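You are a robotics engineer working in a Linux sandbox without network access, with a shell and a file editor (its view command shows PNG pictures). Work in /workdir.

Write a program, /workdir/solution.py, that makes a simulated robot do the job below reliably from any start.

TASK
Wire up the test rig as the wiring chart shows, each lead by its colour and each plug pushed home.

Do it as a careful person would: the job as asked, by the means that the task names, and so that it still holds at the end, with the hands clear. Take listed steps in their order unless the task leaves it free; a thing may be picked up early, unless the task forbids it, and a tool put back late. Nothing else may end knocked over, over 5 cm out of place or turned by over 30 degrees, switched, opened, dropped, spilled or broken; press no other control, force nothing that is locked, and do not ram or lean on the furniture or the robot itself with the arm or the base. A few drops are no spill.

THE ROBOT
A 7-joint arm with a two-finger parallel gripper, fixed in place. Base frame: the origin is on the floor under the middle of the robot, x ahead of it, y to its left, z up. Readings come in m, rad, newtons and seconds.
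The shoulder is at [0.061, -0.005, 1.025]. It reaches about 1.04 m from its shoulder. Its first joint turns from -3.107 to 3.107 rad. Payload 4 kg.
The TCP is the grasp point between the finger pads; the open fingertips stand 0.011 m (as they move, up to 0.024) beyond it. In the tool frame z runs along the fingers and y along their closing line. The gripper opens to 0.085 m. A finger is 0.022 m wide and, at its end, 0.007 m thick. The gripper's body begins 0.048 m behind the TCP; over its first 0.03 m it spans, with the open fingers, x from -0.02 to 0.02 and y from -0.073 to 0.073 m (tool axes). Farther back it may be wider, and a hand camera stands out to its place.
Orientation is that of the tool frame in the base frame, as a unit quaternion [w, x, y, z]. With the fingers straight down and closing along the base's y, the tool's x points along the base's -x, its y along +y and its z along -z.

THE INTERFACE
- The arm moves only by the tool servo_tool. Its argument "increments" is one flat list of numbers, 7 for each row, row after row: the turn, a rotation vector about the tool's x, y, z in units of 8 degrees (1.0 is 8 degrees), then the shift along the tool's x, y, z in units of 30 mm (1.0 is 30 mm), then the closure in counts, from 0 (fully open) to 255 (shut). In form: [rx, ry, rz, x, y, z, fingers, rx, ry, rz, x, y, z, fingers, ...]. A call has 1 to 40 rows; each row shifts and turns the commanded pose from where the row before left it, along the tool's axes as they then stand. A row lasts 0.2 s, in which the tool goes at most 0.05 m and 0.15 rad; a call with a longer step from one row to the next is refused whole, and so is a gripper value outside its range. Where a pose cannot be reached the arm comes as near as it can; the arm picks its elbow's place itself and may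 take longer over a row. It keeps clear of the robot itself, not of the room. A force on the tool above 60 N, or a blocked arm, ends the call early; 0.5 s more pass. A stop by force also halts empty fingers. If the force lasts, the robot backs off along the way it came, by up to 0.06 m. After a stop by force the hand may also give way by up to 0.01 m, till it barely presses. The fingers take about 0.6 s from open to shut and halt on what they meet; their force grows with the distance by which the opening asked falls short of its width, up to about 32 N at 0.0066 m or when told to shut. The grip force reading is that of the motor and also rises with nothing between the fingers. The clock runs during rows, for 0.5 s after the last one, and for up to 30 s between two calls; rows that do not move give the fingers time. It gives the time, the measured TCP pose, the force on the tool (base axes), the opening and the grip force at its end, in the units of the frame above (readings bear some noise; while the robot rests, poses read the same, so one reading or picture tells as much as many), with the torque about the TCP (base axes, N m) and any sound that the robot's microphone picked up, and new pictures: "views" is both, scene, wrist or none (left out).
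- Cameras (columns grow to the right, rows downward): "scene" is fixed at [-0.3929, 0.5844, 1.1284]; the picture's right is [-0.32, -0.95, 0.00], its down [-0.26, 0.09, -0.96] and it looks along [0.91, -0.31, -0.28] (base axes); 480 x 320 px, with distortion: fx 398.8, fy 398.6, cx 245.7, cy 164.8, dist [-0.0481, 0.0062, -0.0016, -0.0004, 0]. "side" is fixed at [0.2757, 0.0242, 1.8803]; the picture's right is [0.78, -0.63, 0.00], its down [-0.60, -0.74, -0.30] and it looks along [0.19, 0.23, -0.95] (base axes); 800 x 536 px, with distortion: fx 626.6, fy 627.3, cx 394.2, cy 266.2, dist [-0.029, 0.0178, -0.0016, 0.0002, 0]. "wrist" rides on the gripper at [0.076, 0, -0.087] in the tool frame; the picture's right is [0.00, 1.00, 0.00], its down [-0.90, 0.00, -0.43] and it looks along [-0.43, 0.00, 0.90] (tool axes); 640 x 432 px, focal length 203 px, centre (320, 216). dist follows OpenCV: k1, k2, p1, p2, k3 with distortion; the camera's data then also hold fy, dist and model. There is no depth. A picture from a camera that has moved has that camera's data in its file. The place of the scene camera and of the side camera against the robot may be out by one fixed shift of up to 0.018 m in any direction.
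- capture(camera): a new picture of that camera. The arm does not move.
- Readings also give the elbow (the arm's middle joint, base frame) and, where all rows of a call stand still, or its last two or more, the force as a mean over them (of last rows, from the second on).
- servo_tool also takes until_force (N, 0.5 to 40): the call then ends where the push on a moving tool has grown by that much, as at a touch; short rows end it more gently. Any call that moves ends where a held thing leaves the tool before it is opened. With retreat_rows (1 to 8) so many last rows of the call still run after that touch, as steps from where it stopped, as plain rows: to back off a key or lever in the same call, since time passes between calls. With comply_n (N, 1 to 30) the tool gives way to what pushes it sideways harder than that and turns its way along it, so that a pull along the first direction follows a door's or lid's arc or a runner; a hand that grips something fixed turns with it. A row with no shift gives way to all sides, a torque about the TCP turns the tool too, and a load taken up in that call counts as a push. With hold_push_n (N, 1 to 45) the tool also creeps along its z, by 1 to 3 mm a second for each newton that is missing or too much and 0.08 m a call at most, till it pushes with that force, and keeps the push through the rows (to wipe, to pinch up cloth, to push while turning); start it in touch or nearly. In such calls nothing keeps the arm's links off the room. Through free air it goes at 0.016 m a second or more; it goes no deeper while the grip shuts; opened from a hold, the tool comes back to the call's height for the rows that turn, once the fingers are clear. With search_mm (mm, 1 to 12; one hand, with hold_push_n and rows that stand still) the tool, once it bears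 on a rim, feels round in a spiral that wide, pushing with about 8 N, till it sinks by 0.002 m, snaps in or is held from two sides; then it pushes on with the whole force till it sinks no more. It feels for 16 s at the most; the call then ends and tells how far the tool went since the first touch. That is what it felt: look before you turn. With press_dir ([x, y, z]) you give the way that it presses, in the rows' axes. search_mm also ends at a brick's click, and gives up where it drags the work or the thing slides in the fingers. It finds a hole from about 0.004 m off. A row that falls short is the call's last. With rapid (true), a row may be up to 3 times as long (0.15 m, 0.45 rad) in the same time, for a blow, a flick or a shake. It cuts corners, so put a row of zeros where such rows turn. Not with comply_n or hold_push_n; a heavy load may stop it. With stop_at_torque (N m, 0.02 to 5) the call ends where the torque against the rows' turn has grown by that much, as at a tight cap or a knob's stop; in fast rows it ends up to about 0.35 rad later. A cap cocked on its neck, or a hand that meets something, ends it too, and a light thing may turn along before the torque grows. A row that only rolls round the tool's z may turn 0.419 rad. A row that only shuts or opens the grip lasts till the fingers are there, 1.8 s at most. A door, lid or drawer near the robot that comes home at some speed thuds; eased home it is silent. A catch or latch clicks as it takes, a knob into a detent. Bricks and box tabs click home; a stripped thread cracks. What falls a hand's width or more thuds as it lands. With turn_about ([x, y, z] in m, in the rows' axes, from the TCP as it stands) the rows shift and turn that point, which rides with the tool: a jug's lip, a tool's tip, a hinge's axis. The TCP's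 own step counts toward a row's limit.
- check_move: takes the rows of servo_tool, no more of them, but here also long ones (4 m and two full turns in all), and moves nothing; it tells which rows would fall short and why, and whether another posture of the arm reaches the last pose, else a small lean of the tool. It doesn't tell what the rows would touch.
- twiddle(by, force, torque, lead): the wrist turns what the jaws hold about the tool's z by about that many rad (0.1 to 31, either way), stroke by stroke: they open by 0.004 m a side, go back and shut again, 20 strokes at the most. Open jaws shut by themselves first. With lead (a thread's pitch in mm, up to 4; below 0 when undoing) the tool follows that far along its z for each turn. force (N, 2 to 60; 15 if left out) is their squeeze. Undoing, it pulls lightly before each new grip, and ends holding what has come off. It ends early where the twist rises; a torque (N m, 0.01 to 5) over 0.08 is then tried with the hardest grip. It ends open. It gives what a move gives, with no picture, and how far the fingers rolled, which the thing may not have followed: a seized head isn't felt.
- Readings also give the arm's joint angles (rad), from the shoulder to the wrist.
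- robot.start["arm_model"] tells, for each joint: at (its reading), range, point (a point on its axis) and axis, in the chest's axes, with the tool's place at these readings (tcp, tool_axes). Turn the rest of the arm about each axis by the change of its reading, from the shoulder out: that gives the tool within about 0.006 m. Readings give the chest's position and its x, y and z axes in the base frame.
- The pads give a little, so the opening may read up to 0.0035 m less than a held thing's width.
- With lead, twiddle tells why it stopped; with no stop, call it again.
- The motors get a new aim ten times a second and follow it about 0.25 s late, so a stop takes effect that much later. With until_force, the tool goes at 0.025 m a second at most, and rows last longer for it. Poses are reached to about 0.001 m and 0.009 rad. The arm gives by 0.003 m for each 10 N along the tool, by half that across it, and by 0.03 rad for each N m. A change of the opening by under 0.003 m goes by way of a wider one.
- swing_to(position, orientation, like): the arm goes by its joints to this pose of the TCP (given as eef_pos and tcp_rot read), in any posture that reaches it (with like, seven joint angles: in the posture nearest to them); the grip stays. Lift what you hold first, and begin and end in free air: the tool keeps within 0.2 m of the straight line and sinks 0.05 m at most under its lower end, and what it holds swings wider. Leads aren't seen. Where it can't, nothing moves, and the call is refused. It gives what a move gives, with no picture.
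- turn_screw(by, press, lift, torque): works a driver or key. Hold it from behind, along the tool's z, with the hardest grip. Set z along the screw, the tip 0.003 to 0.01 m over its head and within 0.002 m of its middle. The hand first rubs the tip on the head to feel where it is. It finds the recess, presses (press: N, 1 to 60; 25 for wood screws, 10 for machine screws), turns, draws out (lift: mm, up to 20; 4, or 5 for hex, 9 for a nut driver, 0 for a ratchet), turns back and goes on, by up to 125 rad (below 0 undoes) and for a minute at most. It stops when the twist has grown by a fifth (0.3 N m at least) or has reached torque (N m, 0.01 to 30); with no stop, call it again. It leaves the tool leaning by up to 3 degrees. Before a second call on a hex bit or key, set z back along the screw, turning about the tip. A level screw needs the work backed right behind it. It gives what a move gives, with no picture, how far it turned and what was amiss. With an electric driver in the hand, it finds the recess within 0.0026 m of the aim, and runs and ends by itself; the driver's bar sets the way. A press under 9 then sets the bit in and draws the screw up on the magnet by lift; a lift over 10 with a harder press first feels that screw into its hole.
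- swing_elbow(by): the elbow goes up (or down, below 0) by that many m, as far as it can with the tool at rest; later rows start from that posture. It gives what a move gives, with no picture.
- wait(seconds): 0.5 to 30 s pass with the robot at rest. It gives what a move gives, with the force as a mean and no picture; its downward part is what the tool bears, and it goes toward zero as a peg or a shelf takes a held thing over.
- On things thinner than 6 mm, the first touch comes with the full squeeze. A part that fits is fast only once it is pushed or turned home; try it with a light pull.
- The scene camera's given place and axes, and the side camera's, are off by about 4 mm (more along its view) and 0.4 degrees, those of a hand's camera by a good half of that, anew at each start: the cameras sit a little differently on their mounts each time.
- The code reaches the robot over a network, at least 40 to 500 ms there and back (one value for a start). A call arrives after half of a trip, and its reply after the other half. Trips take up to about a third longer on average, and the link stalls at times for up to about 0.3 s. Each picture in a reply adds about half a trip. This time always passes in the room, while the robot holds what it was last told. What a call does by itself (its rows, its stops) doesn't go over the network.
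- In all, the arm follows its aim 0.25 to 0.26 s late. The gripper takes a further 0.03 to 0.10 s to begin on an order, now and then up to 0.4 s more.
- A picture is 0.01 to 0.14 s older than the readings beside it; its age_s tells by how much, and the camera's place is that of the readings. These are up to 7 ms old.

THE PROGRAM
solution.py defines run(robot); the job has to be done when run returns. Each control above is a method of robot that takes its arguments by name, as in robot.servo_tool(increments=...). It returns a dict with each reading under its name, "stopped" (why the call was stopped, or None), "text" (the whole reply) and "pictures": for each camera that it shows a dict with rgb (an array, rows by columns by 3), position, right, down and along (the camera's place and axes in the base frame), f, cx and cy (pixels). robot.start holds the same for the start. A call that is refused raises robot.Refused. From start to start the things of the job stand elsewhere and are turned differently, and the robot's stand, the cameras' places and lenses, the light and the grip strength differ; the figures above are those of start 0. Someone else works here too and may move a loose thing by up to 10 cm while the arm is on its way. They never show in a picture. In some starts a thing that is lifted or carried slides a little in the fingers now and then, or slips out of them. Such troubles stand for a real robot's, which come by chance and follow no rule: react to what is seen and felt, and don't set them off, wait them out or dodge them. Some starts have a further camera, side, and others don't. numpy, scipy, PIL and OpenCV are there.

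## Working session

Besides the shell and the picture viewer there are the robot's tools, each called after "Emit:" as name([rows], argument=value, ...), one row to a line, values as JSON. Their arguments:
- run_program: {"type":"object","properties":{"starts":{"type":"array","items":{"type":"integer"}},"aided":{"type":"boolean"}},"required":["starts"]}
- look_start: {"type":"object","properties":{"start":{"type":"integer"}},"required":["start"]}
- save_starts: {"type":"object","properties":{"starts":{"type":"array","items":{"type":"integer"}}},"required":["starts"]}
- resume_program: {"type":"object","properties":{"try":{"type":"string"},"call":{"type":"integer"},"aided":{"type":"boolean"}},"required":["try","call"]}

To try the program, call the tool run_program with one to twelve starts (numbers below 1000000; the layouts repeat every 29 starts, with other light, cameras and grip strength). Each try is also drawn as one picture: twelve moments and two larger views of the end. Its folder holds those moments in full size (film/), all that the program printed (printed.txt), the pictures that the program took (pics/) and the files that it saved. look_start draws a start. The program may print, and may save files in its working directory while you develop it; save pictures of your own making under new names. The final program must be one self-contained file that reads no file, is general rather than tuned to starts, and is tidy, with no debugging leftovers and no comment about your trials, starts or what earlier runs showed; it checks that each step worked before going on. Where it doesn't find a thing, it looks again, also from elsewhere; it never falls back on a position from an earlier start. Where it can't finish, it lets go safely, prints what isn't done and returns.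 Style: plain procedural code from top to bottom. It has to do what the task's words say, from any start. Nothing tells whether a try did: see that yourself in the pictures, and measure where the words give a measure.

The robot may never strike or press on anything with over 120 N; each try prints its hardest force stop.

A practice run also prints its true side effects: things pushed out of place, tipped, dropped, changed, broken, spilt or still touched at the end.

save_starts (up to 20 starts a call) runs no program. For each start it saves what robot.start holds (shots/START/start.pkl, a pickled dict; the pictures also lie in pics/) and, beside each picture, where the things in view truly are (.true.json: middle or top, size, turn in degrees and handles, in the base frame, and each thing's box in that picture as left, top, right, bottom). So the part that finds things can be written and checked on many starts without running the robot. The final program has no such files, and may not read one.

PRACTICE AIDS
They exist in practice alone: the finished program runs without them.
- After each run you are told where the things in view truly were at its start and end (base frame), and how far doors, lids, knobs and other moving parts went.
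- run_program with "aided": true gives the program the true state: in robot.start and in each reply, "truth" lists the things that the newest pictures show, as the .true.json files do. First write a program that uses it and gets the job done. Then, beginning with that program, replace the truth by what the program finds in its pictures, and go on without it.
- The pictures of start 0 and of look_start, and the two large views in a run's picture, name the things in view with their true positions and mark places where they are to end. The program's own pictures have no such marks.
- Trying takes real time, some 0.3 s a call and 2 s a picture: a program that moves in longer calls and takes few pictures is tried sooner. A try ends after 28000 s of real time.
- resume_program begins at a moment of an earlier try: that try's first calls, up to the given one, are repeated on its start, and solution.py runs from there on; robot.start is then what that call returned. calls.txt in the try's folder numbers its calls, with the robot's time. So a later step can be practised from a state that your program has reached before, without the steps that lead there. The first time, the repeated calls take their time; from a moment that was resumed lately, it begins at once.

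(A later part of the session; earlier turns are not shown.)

Emit:
run_program(starts=[256,257,258,259,260,247,249,264,236,238,237,255])

```text
start 256: the program ran to its end; ended at 1061 s after 357 calls; force stops 0; side effects: none; picture: runs/017_start256/film.png
truly, at the start (base frame, m): red lead middle [0.242, 0.531, 0.743]; red plug middle [0.16, 0.667, 0.747], turned 31.0 degrees; red plug middle [0.323, 0.395, 0.747], turned -149.0 degrees; orange lead middle [0.337, 0.514, 0.743]; orange plug middle [0.233, 0.634, 0.747], turned 41.0 degrees; orange plug middle [0.442, 0.395, 0.747], turned -139.0 degrees; black lead middle [0.186, 0.494, 0.743]; black plug middle [0.087, 0.618, 0.746], turned 39.0 degrees; black plug middle [0.285, 0.37, 0.746], turned -141.0 degrees; yellow lead middle [0.489, 0.187, 0.743]; yellow plug middle [0.376, 0.302, 0.747], turned 45.0 degrees; yellow plug middle [0.601, 0.073, 0.747], turned -135.0 degrees; blue lead middle [0.579, 0.023, 0.743]; blue plug middle [0.448, 0.116, 0.747], turned 55.0 degrees; blue plug middle [0.71, -0.069, 0.747], turned -125.0 degrees; purple lead middle [0.582, 0.168, 0.743]
truly, at the end (base frame, m): red lead middle [0.248, 0.533, 0.773]; red plug middle [0.286, 0.618, 0.783], turned -45.0 degrees; red plug middle [0.344, 0.56, 0.783], turned -45.0 degrees; orange lead middle [0.372, 0.423, 0.774]; orange plug middle [0.374, 0.531, 0.783], turned -45.0 degrees; orange plug middle [0.489, 0.415, 0.783], turned -45.0 degrees; black lead middle [0.409, 0.377, 0.775]; black plug middle [0.431, 0.473, 0.783], turned -45.0 degrees; black plug middle [0.518, 0.385, 0.783], turned -45.0 degrees; yellow lead middle [0.537, 0.25, 0.772]; yellow plug middle [0.55, 0.357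, 0.783], turned -45.0 degrees; yellow plug middle [0.632, 0.275, 0.782], turned -45.0 degrees; blue lead middle [0.578, 0.212, 0.774]; blue plug middle [0.579, 0.328, 0.782], turned -45.0 degrees; purple lead middle [0.683, 0.099, 0.772]; purple plug middle [0.713, 0.194, 0.783], turned -45.0 degrees
All twelve plugs are home.
real 1602 s, cpu 158 s

start 257: the program ran to its end; ended at 884 s after 312 calls; force stops 0; side effects: none; picture: runs/017_start257/film.png
truly, at the start (base frame, m): red lead middle [0.326, 0.336, 0.743]; red plug middle [0.209, 0.444, 0.747], turned 47.0 degrees; red plug middle [0.442, 0.229, 0.747], turned -133.0 degrees; orange lead middle [0.391, 0.368, 0.743]; orange plug middle [0.271, 0.472, 0.747], turned 49.0 degrees; orange plug middle [0.511, 0.264, 0.747], turned -131.0 degrees; black lead middle [0.272, 0.269, 0.743]; black plug middle [0.172, 0.392, 0.746], turned 39.0 degrees; black plug middle [0.373, 0.147, 0.746], turned -141.0 degrees; yellow lead middle [0.65, 0.044, 0.743]; yellow plug middle [0.539, 0.159, 0.747], turned 44.0 degrees; yellow plug middle [0.762, -0.071, 0.747], turned -136.0 degrees; blue lead middle [0.604, -0.016, 0.743]; blue plug middle [0.496, 0.102, 0.747], turned 42.0 degrees; blue plug middle [0.712, -0.135, 0.747], turned -138.0 degrees; purple lead middle [0.686, 0.165, 0.743]
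truly, at the end (base frame, m): red lead middle [0.319, 0.463, 0.773]; red plug middle [0.357, 0.548, 0.783], turned -45.0 degrees; red plug middle [0.415, 0.489, 0.783], turned -45.0 degrees; orange lead middle [0.442, 0.352, 0.775]; orange plug middle [0.444, 0.46, 0.783], turned -45.0 degrees; orange plug middle [0.56, 0.345, 0.783], turned -45.0 degrees; black lead middle [0.479, 0.307, 0.776]; black plug middle [0.501, 0.403, 0.783], turned -45.0 degrees; black plug middle [0.589, 0.315, 0.783], turned -45.0 degrees; yellow lead middle [0.608, 0.179, 0.772]; yellow plug middle [0.62, 0.286, 0.782], turned -45.0 degrees; yellow plug middle [0.702, 0.204, 0.783], turned -45.0 degrees; blue lead middle [0.649, 0.141, 0.775]; blue plug middle [0.65, 0.257, 0.783], turned -45.0 degrees; blue plug middle [0.754, 0.153, 0.782], turned -45.0 degrees; purple lead middle [0.754, 0.029, 0.771]
All twelve plugs are home.
real 1408 s, cpu 141 s

start 258: the program ran to its end; ended at 1122 s after 387 calls; force stops 0; side effects: none; picture: runs/017_start258/film.png
truly, at the start (base frame, m): red lead middle [0.332, -0.01, 0.743]; red plug middle [0.384, 0.14, 0.747], turned -19.0 degrees; red plug middle [0.28, -0.16, 0.747], turned 161.0 degrees; orange lead middle [0.469, 0.026, 0.743]; orange plug middle [0.451, 0.184, 0.747], turned 7.0 degrees; orange plug middle [0.487, -0.131, 0.747], turned -173.0 degrees; black lead middle [0.3, 0.04, 0.743]; black plug middle [0.275, 0.197, 0.746], turned 9.0 degrees; black plug middle [0.326, -0.116, 0.747], turned -170.0 degrees; yellow lead middle [0.372, -0.464, 0.743]; yellow plug middle [0.354, -0.304, 0.747], turned 6.0 degrees; yellow plug middle [0.39, -0.623, 0.747], turned -174.0 degrees; blue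 lead middle [0.432, -0.325, 0.744]; blue plug middle [0.381, -0.174, 0.747], turned 19.0 degrees; blue plug middle [0.5, -0.466, 0.747], turned -147.0 degrees; purple lead middle [0.445, -0.458, 0.743]
truly, at the end (base frame, m): red lead middle [0.453, 0.102, 0.773]; red plug middle [0.539, 0.135, 0.783], turned -90.0 degrees; red plug middle [0.539, 0.053, 0.783], turned -90.0 degrees; orange lead middle [0.461, -0.063, 0.775]; orange plug middle [0.539, 0.011, 0.783], turned -90.0 degrees; orange plug middle [0.539, -0.152, 0.783], turned -91.0 degrees; black lead middle [0.456, -0.121, 0.776]; black plug middle [0.539, -0.07, 0.783], turned -90.0 degrees; black plug middle [0.539, -0.193, 0.783], turned -91.0 degrees; yellow lead middle [0.456, -0.302, 0.771]; yellow plug middle [0.541, -0.235, 0.782], turned -91.0 degrees; yellow plug middle [0.541, -0.352, 0.782], turned -90.0 degrees; blue lead middle [0.459, -0.359, 0.774]; blue plug middle [0.541, -0.278, 0.782], turned -90.0 degrees; blue plug middle [0.541, -0.425, 0.783], turned -90.0 degrees; purple lead middle [0.453, -0.513, 0.771]
the black plug did not go in; taking a new grip
All twelve plugs are home.
real 1768 s, cpu 178 s

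start 259: the program ran to its end; ended at 870 s after 311 calls; force stops 0; side effects: none; picture: runs/017_start259/film.png
truly, at the start (base frame, m): red lead middle [0.258, 0.19, 0.743]; red plug middle [0.143, 0.299, 0.747], turned 46.0 degrees; red plug middle [0.376, 0.084, 0.747], turned -132.0 degrees; orange lead middle [0.349, 0.372, 0.743]; orange plug middle [0.205, 0.439, 0.747], turned 65.0 degrees; orange plug middle [0.492, 0.304, 0.747], turned -115.0 degrees; black lead middle [0.175, 0.337, 0.743]; black plug middle [0.084, 0.467, 0.746], turned 35.0 degrees; black plug middle [0.275, 0.213, 0.746], turned -138.0 degrees; yellow lead middle [0.597, 0.025, 0.743]; yellow plug middle [0.484, 0.139, 0.747], turned 45.0 degrees; yellow plug middle [0.71, -0.089, 0.747], turned -135.0 degrees; blue lead middle [0.575, -0.038, 0.743]; blue plug middle [0.473, 0.086, 0.747], turned 39.0 degrees; blue plug middle [0.676, -0.162, 0.747], turned -141.0 degrees; purple lead middle [0.462, 0.06, 0.743]
truly, at the end (base frame, m): red lead middle [0.248, 0.463, 0.773]; red plug middle [0.286, 0.548, 0.783], turned -45.0 degrees; red plug middle [0.344, 0.49, 0.783], turned -45.0 degrees; orange lead middle [0.372, 0.352, 0.774]; orange plug middle [0.374, 0.46, 0.783], turned -45.0 degrees; orange plug middle [0.489, 0.345, 0.783], turned -45.0 degrees; black lead middle [0.409, 0.307, 0.775]; black plug middle [0.431, 0.403, 0.783], turned -45.0 degrees; black plug middle [0.518, 0.315, 0.783], turned -45.0 degrees; yellow lead middle [0.537, 0.179, 0.772]; yellow plug middle [0.549, 0.287, 0.782], turned -45.0 degrees; yellow plug middle [0.632, 0.204, 0.783], turned -45.0 degrees; blue lead middle [0.578, 0.141, 0.775]; blue plug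 middle [0.579, 0.257, 0.782], turned -45.0 degrees; blue plug middle [0.683, 0.153, 0.783], turned -45.0 degrees; purple lead middle [0.684, 0.028, 0.772]
All twelve plugs are home.
real 1408 s, cpu 138 s

start 260: the program ran to its end; ended at 1050 s after 361 calls; force stops 0; side effects: none; picture: runs/017_start260/film.png
truly, at the start (base frame, m): red lead middle [0.195, 0.559, 0.743]; red plug middle [0.119, 0.698, 0.747], turned 29.0 degrees; red plug middle [0.27, 0.419, 0.747], turned -151.0 degrees; orange lead middle [0.306, 0.482, 0.743]; orange plug middle [0.205, 0.604, 0.747], turned 40.0 degrees; orange plug middle [0.408, 0.36, 0.747], turned -140.0 degrees; black lead middle [0.198, 0.367, 0.743]; black plug middle [0.069, 0.459, 0.746], turned 54.0 degrees; black plug middle [0.327, 0.275, 0.746], turned -126.0 degrees; yellow lead middle [0.433, 0.158, 0.743]; yellow plug middle [0.295, 0.24, 0.747], turned 59.0 degrees; yellow plug middle [0.57, 0.075, 0.747], turned -121.0 degrees; blue lead middle [0.519, 0.174, 0.743]; blue plug middle [0.401, 0.283, 0.747], turned 47.0 degrees; blue plug middle [0.636, 0.065, 0.747], turned -133.0 degrees; purple lead middle [0.574, 0.276, 0.743]
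truly, at the end (base frame, m): red lead middle [0.213, 0.569, 0.773]; red plug middle [0.25, 0.654, 0.783], turned -45.0 degrees; red plug middle [0.309, 0.596, 0.783], turned -45.0 degrees; orange lead middle [0.336, 0.458, 0.775]; orange plug middle [0.338, 0.566, 0.783], turned -45.0 degrees; orange plug middle [0.454, 0.451, 0.783], turned -45.0 degrees; black lead middle [0.373, 0.413, 0.776]; black plug middle [0.395, 0.509, 0.783], turned -45.0 degrees; black plug middle [0.483, 0.421, 0.783], turned -45.0 degrees; yellow lead middle [0.502, 0.284, 0.774]; yellow plug middle [0.514, 0.393, 0.783], turned -45.0 degrees; yellow plug middle [0.596, 0.31, 0.782], turned -44.0 degrees; blue lead middle [0.543, 0.247, 0.772]; blue plug middle [0.544, 0.363, 0.782], turned -45.0 degrees; blue plug middle [0.648, 0.259, 0.782], turned -45.0 degrees; purple lead middle [0.648, 0.135, 0.772]
the black plug did not go in; taking a new grip
All twelve plugs are home.
real 1711 s, cpu 173 s

start 247: the program ran to its end; ended at 1180 s after 401 calls; force stops 0; side effects: none; picture: runs/017_start247/film.png
truly, at the start (base frame, m): red lead middle [0.406, 0.012, 0.743]; red plug middle [0.446, 0.165, 0.747], turned -13.0 degrees; red plug middle [0.367, -0.142, 0.747], turned 165.0 degrees; orange lead middle [0.618, 0.097, 0.743]; orange plug middle [0.62, 0.256, 0.747], turned -1.0 degrees; orange plug middle [0.616, -0.062, 0.747], turned 179.0 degrees; black lead middle [0.426, 0.179, 0.746]; black plug middle [0.414, 0.335, 0.746], turned 0.0 degrees; black plug middle [0.481, 0.031, 0.746], turned -146.0 degrees; yellow lead middle [0.48, -0.242, 0.743]; yellow plug middle [0.514, -0.085, 0.747], turned -12.0 degrees; yellow plug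 middle [0.447, -0.398, 0.747], turned 168.0 degrees; blue lead middle [0.426, -0.281, 0.743]; blue plug middle [0.464, -0.125, 0.747], turned -14.0 degrees; blue plug middle [0.388, -0.437, 0.747], turned 166.0 degrees; purple lead middle [0.598, -0.372, 0.743]
truly, at the end (base frame, m): red lead middle [0.553, 0.202, 0.774]; red plug middle [0.639, 0.235, 0.783], turned -90.0 degrees; red plug middle [0.639, 0.153, 0.783], turned -90.0 degrees; orange lead middle [0.562, 0.036, 0.773]; orange plug middle [0.64, 0.111, 0.782], turned -90.0 degrees; orange plug middle [0.64, -0.052, 0.782], turned -91.0 degrees; black lead middle [0.558, -0.021, 0.774]; black plug middle [0.639, 0.03, 0.783], turned -90.0 degrees; black plug middle [0.639, -0.095, 0.782], turned -88.0 degrees; yellow lead middle [0.556, -0.203, 0.772]; yellow plug middle [0.641, -0.136, 0.782], turned -90.0 degrees; yellow plug middle [0.641, -0.252, 0.783], turned -89.0 degrees; blue lead middle [0.558, -0.26, 0.775]; blue plug middle [0.641, -0.178, 0.782], turned -89.0 degrees; blue plug middle [0.641, -0.325, 0.783], turned -89.0 degrees; purple lead middle [0.553, -0.413, 0.771]
trouble with the black lead: what lies there is not the plug
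trouble with the black lead: what lies there is not the plug
the black plug did not go in; taking a new grip
trouble with the blue lead: the fingers bear on something
All twelve plugs are home.
real 1982 s, cpu 219 s

start 249: the program ran to its end; ended at 1032 s after 380 calls; force stops 0; side effects: none; picture: runs/017_start249/film.png
truly, at the start (base frame, m): red lead middle [0.278, 0.492, 0.743]; red plug middle [0.163, 0.602, 0.747], turned 46.0 degrees; red plug middle [0.392, 0.383, 0.747], turned -134.0 degrees; orange lead middle [0.266, 0.446, 0.743]; orange plug middle [0.159, 0.563, 0.747], turned 43.0 degrees; orange plug middle [0.374, 0.329, 0.747], turned -137.0 degrees; black lead middle [0.126, 0.443, 0.743]; black plug middle [0.061, 0.588, 0.746], turned 24.0 degrees; black plug middle [0.19, 0.299, 0.746], turned -156.0 degrees; yellow lead middle [0.459, 0.156, 0.743]; yellow plug middle [0.35, 0.273, 0.747], turned 43.0 degrees; yellow plug middle [0.569, 0.039, 0.747], turned -137.0 degrees; blue lead middle [0.346, 0.123, 0.743]; blue plug middle [0.236, 0.24, 0.747], turned 43.0 degrees; blue plug middle [0.457, 0.007, 0.747], turned -137.0 degrees; purple lead middle [0.535, 0.163, 0.743]
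truly, at the end (base frame, m): red lead middle [0.178, 0.533, 0.772]; red plug middle [0.215, 0.618, 0.783], turned -45.0 degrees; red plug middle [0.273, 0.56, 0.783], turned -45.0 degrees; orange lead middle [0.301, 0.422, 0.775]; orange plug middle [0.303, 0.531, 0.783], turned -45.0 degrees; orange plug middle [0.418, 0.415, 0.783], turned -45.0 degrees; black lead middle [0.338, 0.378, 0.775]; black plug middle [0.36, 0.473, 0.783], turned -45.0 degrees; black plug middle [0.448, 0.386, 0.783], turned -45.0 degrees; yellow lead middle [0.466, 0.25, 0.772]; yellow plug middle [0.479, 0.357, 0.782], turned -45.0 degrees; yellow plug middle [0.561, 0.275, 0.783], turned -45.0 degrees; blue lead middle [0.507, 0.212, 0.775]; blue plug middle [0.508, 0.328, 0.783], turned -45.0 degrees; blue plug middle [0.613, 0.224, 0.783], turned -45.0 degrees; purple lead middle [0.612, 0.099, 0.771]
All twelve plugs are home.
real 1632 s, cpu 175 s

start 264: the program ran to its end; ended at 1142 s after 398 calls; force stops 0; side effects: none; picture: runs/017_start264/film.png
truly, at the start (base frame, m): red lead middle [0.385, 0.069, 0.743]; red plug middle [0.407, 0.226, 0.747], turned -8.0 degrees; red plug middle [0.363, -0.088, 0.747], turned 172.0 degrees; orange lead middle [0.489, 0.158, 0.743]; orange plug middle [0.529, 0.311, 0.747], turned -15.0 degrees; orange plug middle [0.449, 0.004, 0.747], turned 165.0 degrees; black lead middle [0.338, 0.206, 0.743]; black plug middle [0.343, 0.365, 0.746], turned -2.0 degrees; black plug middle [0.332, 0.048, 0.746], turned 178.0 degrees; yellow lead middle [0.387, -0.328, 0.743]; yellow plug middle [0.366, -0.169, 0.747], turned 8.0 degrees; yellow plug middle [0.408, -0.487, 0.747], turned -172.0 degrees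; blue lead middle [0.284, -0.264, 0.743]; blue plug middle [0.28, -0.104, 0.747], turned 2.0 degrees; blue plug middle [0.289, -0.425, 0.747], turned -178.0 degrees; purple lead middle [0.478, -0.279, 0.743]
truly, at the end (base frame, m): red lead middle [0.453, 0.202, 0.772]; red plug middle [0.539, 0.235, 0.783], turned -90.0 degrees; red plug middle [0.539, 0.153, 0.783], turned -90.0 degrees; orange lead middle [0.462, 0.037, 0.774]; orange plug middle [0.539, 0.111, 0.783], turned -90.0 degrees; orange plug middle [0.539, -0.052, 0.783], turned -90.0 degrees; black lead middle [0.456, -0.022, 0.775]; black plug middle [0.539, 0.03, 0.783], turned -90.0 degrees; black plug middle [0.539, -0.094, 0.783], turned -90.0 degrees; yellow lead middle [0.456, -0.201, 0.772]; yellow plug middle [0.541, -0.135, 0.783], turned -91.0 degrees; yellow plug middle [0.541, -0.252, 0.782], turned -90.0 degrees; blue lead middle [0.459, -0.259, 0.774]; blue plug middle [0.541, -0.178, 0.783], turned -90.0 degrees; blue plug middle [0.541, -0.325, 0.782], turned -90.0 degrees; purple lead middle [0.453, -0.413, 0.772]
All twelve plugs are home.
real 1813 s, cpu 188 s

start 236: the program ran to its end; ended at 1057 s after 389 calls; force stops 0; side effects: none; picture: runs/017_start236/film.png
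truly, at the start (base frame, m): red lead middle [0.405, 0.36, 0.743]; red plug middle [0.262, 0.429, 0.747], turned 64.0 degrees; red plug middle [0.548, 0.291, 0.747], turned -116.0 degrees; orange lead middle [0.354, 0.432, 0.743]; orange plug middle [0.221, 0.517, 0.747], turned 51.0 degrees; orange plug middle [0.497, 0.364, 0.747], turned -113.0 degrees; black lead middle [0.246, 0.423, 0.743]; black plug middle [0.184, 0.569, 0.746], turned 22.0 degrees; black plug middle [0.307, 0.277, 0.746], turned -157.0 degrees; yellow lead middle [0.612, 0.051, 0.743]; yellow plug middle [0.492, 0.158, 0.747], turned 49.0 degrees; yellow plug middle [0.733, -0.055, 0.747], turned -132.0 degrees; blue lead middle [0.507, 0.105, 0.743]; blue plug middle [0.415, 0.237, 0.747], turned 37.0 degrees; blue plug middle [0.607, -0.02, 0.747], turned -143.0 degrees; purple lead middle [0.578, 0.163, 0.743]
truly, at the end (base frame, m): red lead middle [0.283, 0.498, 0.773]; red plug middle [0.321, 0.583, 0.783], turned -45.0 degrees; red plug middle [0.379, 0.525, 0.783], turned -45.0 degrees; orange lead middle [0.407, 0.388, 0.774]; orange plug middle [0.409, 0.495, 0.783], turned -45.0 degrees; orange plug middle [0.524, 0.38, 0.782], turned -45.0 degrees; black lead middle [0.444, 0.342, 0.775]; black plug middle [0.466, 0.438, 0.783], turned -45.0 degrees; black plug middle [0.554, 0.35, 0.782], turned -45.0 degrees; yellow lead middle [0.572, 0.214, 0.774]; yellow plug middle [0.585, 0.322, 0.783], turned -45.0 degrees; yellow plug middle [0.667, 0.24, 0.782], turned -44.0 degrees; blue lead middle [0.613, 0.177, 0.773]; blue plug middle [0.615, 0.292, 0.783], turned -44.0 degrees; blue plug middle [0.719, 0.188, 0.783], turned -45.0 degrees; purple lead middle [0.719,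 0.064, 0.771]
trouble with the black lead: what lies there is not the plug
All twelve plugs are home.
real 1749 s, cpu 195 s

start 238: the program ran to its end; ended at 980 s after 354 calls; force stops 0; side effects: none; picture: runs/017_start238/film.png
truly, at the start (base frame, m): red lead middle [0.381, 0.184, 0.743]; red plug middle [0.399, 0.342, 0.747], turned -7.0 degrees; red plug middle [0.363, 0.027, 0.747], turned 173.0 degrees; orange lead middle [0.516, 0.253, 0.743]; orange plug middle [0.563, 0.404, 0.747], turned -17.0 degrees; orange plug middle [0.468, 0.101, 0.747], turned 163.0 degrees; black lead middle [0.306, 0.09, 0.743]; black plug middle [0.344, 0.244, 0.746], turned -14.0 degrees; black plug middle [0.269, -0.064, 0.746], turned 166.0 degrees; yellow lead middle [0.393, -0.262, 0.743]; yellow plug middle [0.382, -0.101, 0.747], turned 2.0 degrees; yellow plug middle [0.408, -0.422, 0.747], turned -176.0 degrees; blue lead middle [0.363, -0.376, 0.746]; blue plug middle [0.415, -0.224, 0.747], turned -14.0 degrees; blue plug middle [0.337, -0.534, 0.747], turned 167.0 degrees; purple lead middle [0.35, -0.229, 0.743]
truly, at the end (base frame, m): red lead middle [0.453, 0.252, 0.773]; red plug middle [0.539, 0.285, 0.783], turned -90.0 degrees; red plug middle [0.539, 0.203, 0.783], turned -90.0 degrees; orange lead middle [0.461, 0.086, 0.775]; orange plug middle [0.539, 0.161, 0.783], turned -90.0 degrees; orange plug middle [0.539, -0.002, 0.783], turned -90.0 degrees; black lead middle [0.456, 0.028, 0.775]; black plug middle [0.539, 0.081, 0.783], turned -91.0 degrees; black plug middle [0.539, -0.044, 0.783], turned -90.0 degrees; yellow lead middle [0.456, -0.153, 0.773]; yellow plug middle [0.541, -0.086, 0.782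], turned -90.0 degrees; yellow plug middle [0.541, -0.202, 0.783], turned -90.0 degrees; blue lead middle [0.457, -0.204, 0.776]; blue plug middle [0.541, -0.128, 0.783], turned -90.0 degrees; blue plug middle [0.541, -0.275, 0.783], turned -90.0 degrees; purple lead middle [0.453, -0.363, 0.772]
All twelve plugs are home.
real 1504 s, cpu 149 s

start 237: the program ran to its end; ended at 1087 s after 367 calls; force stops 0; side effects: none; picture: runs/017_start237/film.png
truly, at the start (base frame, m): red lead middle [0.304, 0.434, 0.743]; red plug middle [0.186, 0.539, 0.747], turned 48.0 degrees; red plug middle [0.422, 0.328, 0.747], turned -132.0 degrees; orange lead middle [0.225, 0.584, 0.743]; orange plug middle [0.111, 0.695, 0.747], turned 46.0 degrees; orange plug middle [0.339, 0.474, 0.747], turned -134.0 degrees; black lead middle [0.158, 0.369, 0.743]; black plug middle [0.018, 0.443, 0.746], turned 62.0 degrees; black plug middle [0.298, 0.295, 0.746], turned -118.0 degrees; yellow lead middle [0.468, 0.133, 0.744]; yellow plug middle [0.369, 0.259, 0.747], turned 39.0 degrees; yellow plug middle [0.568, 0.008, 0.747], turned -140.0 degrees; blue lead middle [0.531, 0.051, 0.743]; blue plug middle [0.462, 0.195, 0.747], turned 25.0 degrees; blue plug middle [0.6, -0.094, 0.747], turned -155.0 degrees; purple lead middle [0.589, 0.144, 0.743]
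truly, at the end (base frame, m): red lead middle [0.177, 0.534, 0.773]; red plug middle [0.215, 0.618, 0.783], turned -45.0 degrees; red plug middle [0.273, 0.56, 0.783], turned -45.0 degrees; orange lead middle [0.301, 0.423, 0.773]; orange plug middle [0.303, 0.531, 0.782], turned -45.0 degrees; orange plug middle [0.418, 0.415, 0.783], turned -45.0 degrees; black lead middle [0.338, 0.377, 0.775]; black plug middle [0.36, 0.473, 0.783], turned -45.0 degrees; black plug middle [0.448, 0.385, 0.783], turned -45.0 degrees; yellow lead middle [0.466, 0.249, 0.774]; yellow plug middle [0.479, 0.357, 0.783], turned -45.0 degrees; yellow plug middle [0.561, 0.275, 0.783], turned -45.0 degrees; blue lead middle [0.508, 0.212, 0.773]; blue plug middle [0.509, 0.328, 0.782], turned -45.0 degrees; blue plug middle [0.613, 0.223, 0.783], turned -45.0 degrees; purple lead middle [0.613, 0.099, 0.771]
All twelve plugs are home.
real 1747 s, cpu 175 s

start 255: the program ran to its end; ended at 1007 s after 360 calls; force stops 0; side effects: none; picture: runs/017_start255/film.png
truly, at the start (base frame, m): red lead middle [0.408, 0.356, 0.744]; red plug middle [0.3, 0.473, 0.747], turned 44.0 degrees; red plug middle [0.513, 0.237, 0.747], turned -137.0 degrees; orange lead middle [0.341, 0.414, 0.743]; orange plug middle [0.213, 0.505, 0.747], turned 52.0 degrees; orange plug middle [0.473, 0.326, 0.747], turned -125.0 degrees; black lead middle [0.269, 0.261, 0.743]; black plug middle [0.163, 0.378, 0.746], turned 42.0 degrees; black plug middle [0.376, 0.143, 0.746], turned -138.0 degrees; yellow lead middle [0.518, 0.085, 0.744]; yellow plug middle [0.387, 0.178, 0.747], turned 57.0 degrees; yellow plug middle [0.636, -0.023, 0.747], turned -139.0 degrees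; blue lead middle [0.496, 0.096, 0.743]; blue plug middle [0.415, 0.231, 0.747], turned 36.0 degrees; blue plug middle [0.584, -0.035, 0.747], turned -139.0 degrees; purple lead middle [0.676, 0.017, 0.743]
truly, at the end (base frame, m): red lead middle [0.284, 0.428, 0.77]; red plug middle [0.321, 0.512, 0.782], turned -45.0 degrees; red plug middle [0.38, 0.454, 0.782], turned -45.0 degrees; orange lead middle [0.407, 0.317, 0.772]; orange plug middle [0.409, 0.425, 0.782], turned -45.0 degrees; orange plug middle [0.524, 0.309, 0.782], turned -45.0 degrees; black lead middle [0.445, 0.272, 0.772]; black plug middle [0.466, 0.367, 0.782], turned -45.0 degrees; black plug middle [0.554, 0.28, 0.782], turned -45.0 degrees; yellow lead middle [0.572, 0.144, 0.771]; yellow plug middle [0.585, 0.251, 0.782], turned -45.0 degrees; yellow plug middle [0.667, 0.169, 0.782], turned -45.0 degrees; blue lead middle [0.614, 0.106, 0.771]; blue plug middle [0.615, 0.221, 0.782], turned -45.0 degrees; blue plug middle [0.719, 0.118, 0.782], turned -45.0 degrees; purple lead middle [0.719, -0.007, 0.771]
All twelve plugs are home.
real 1630 s, cpu 175 s
```

```bash
cd /workdir; wc -l dev/main.py; cat dev/build.sh; ls runs | tail -30
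```

```text
1607 dev/main.py
#!/bin/sh
cd /workdir
if [ "$1" = dbg ]; then cat dev/main.py dev/rec.py > solution.py; else python3 dev/strip.py > solution.py; fi
python3 -m py_compile solution.py
015_start211
015_start213
015_start214
015_start215
015_start216
015_start226
016_start232
016_start235
016_start241
016_start246
016_start247
016_start248
016_start249
016_start250
016_start251
016_start252
016_start253
016_start254
017_start236
017_start237
017_start238
017_start247
017_start249
017_start255
017_start256
017_start257
017_start258
017_start259
017_start260
017_start264
```

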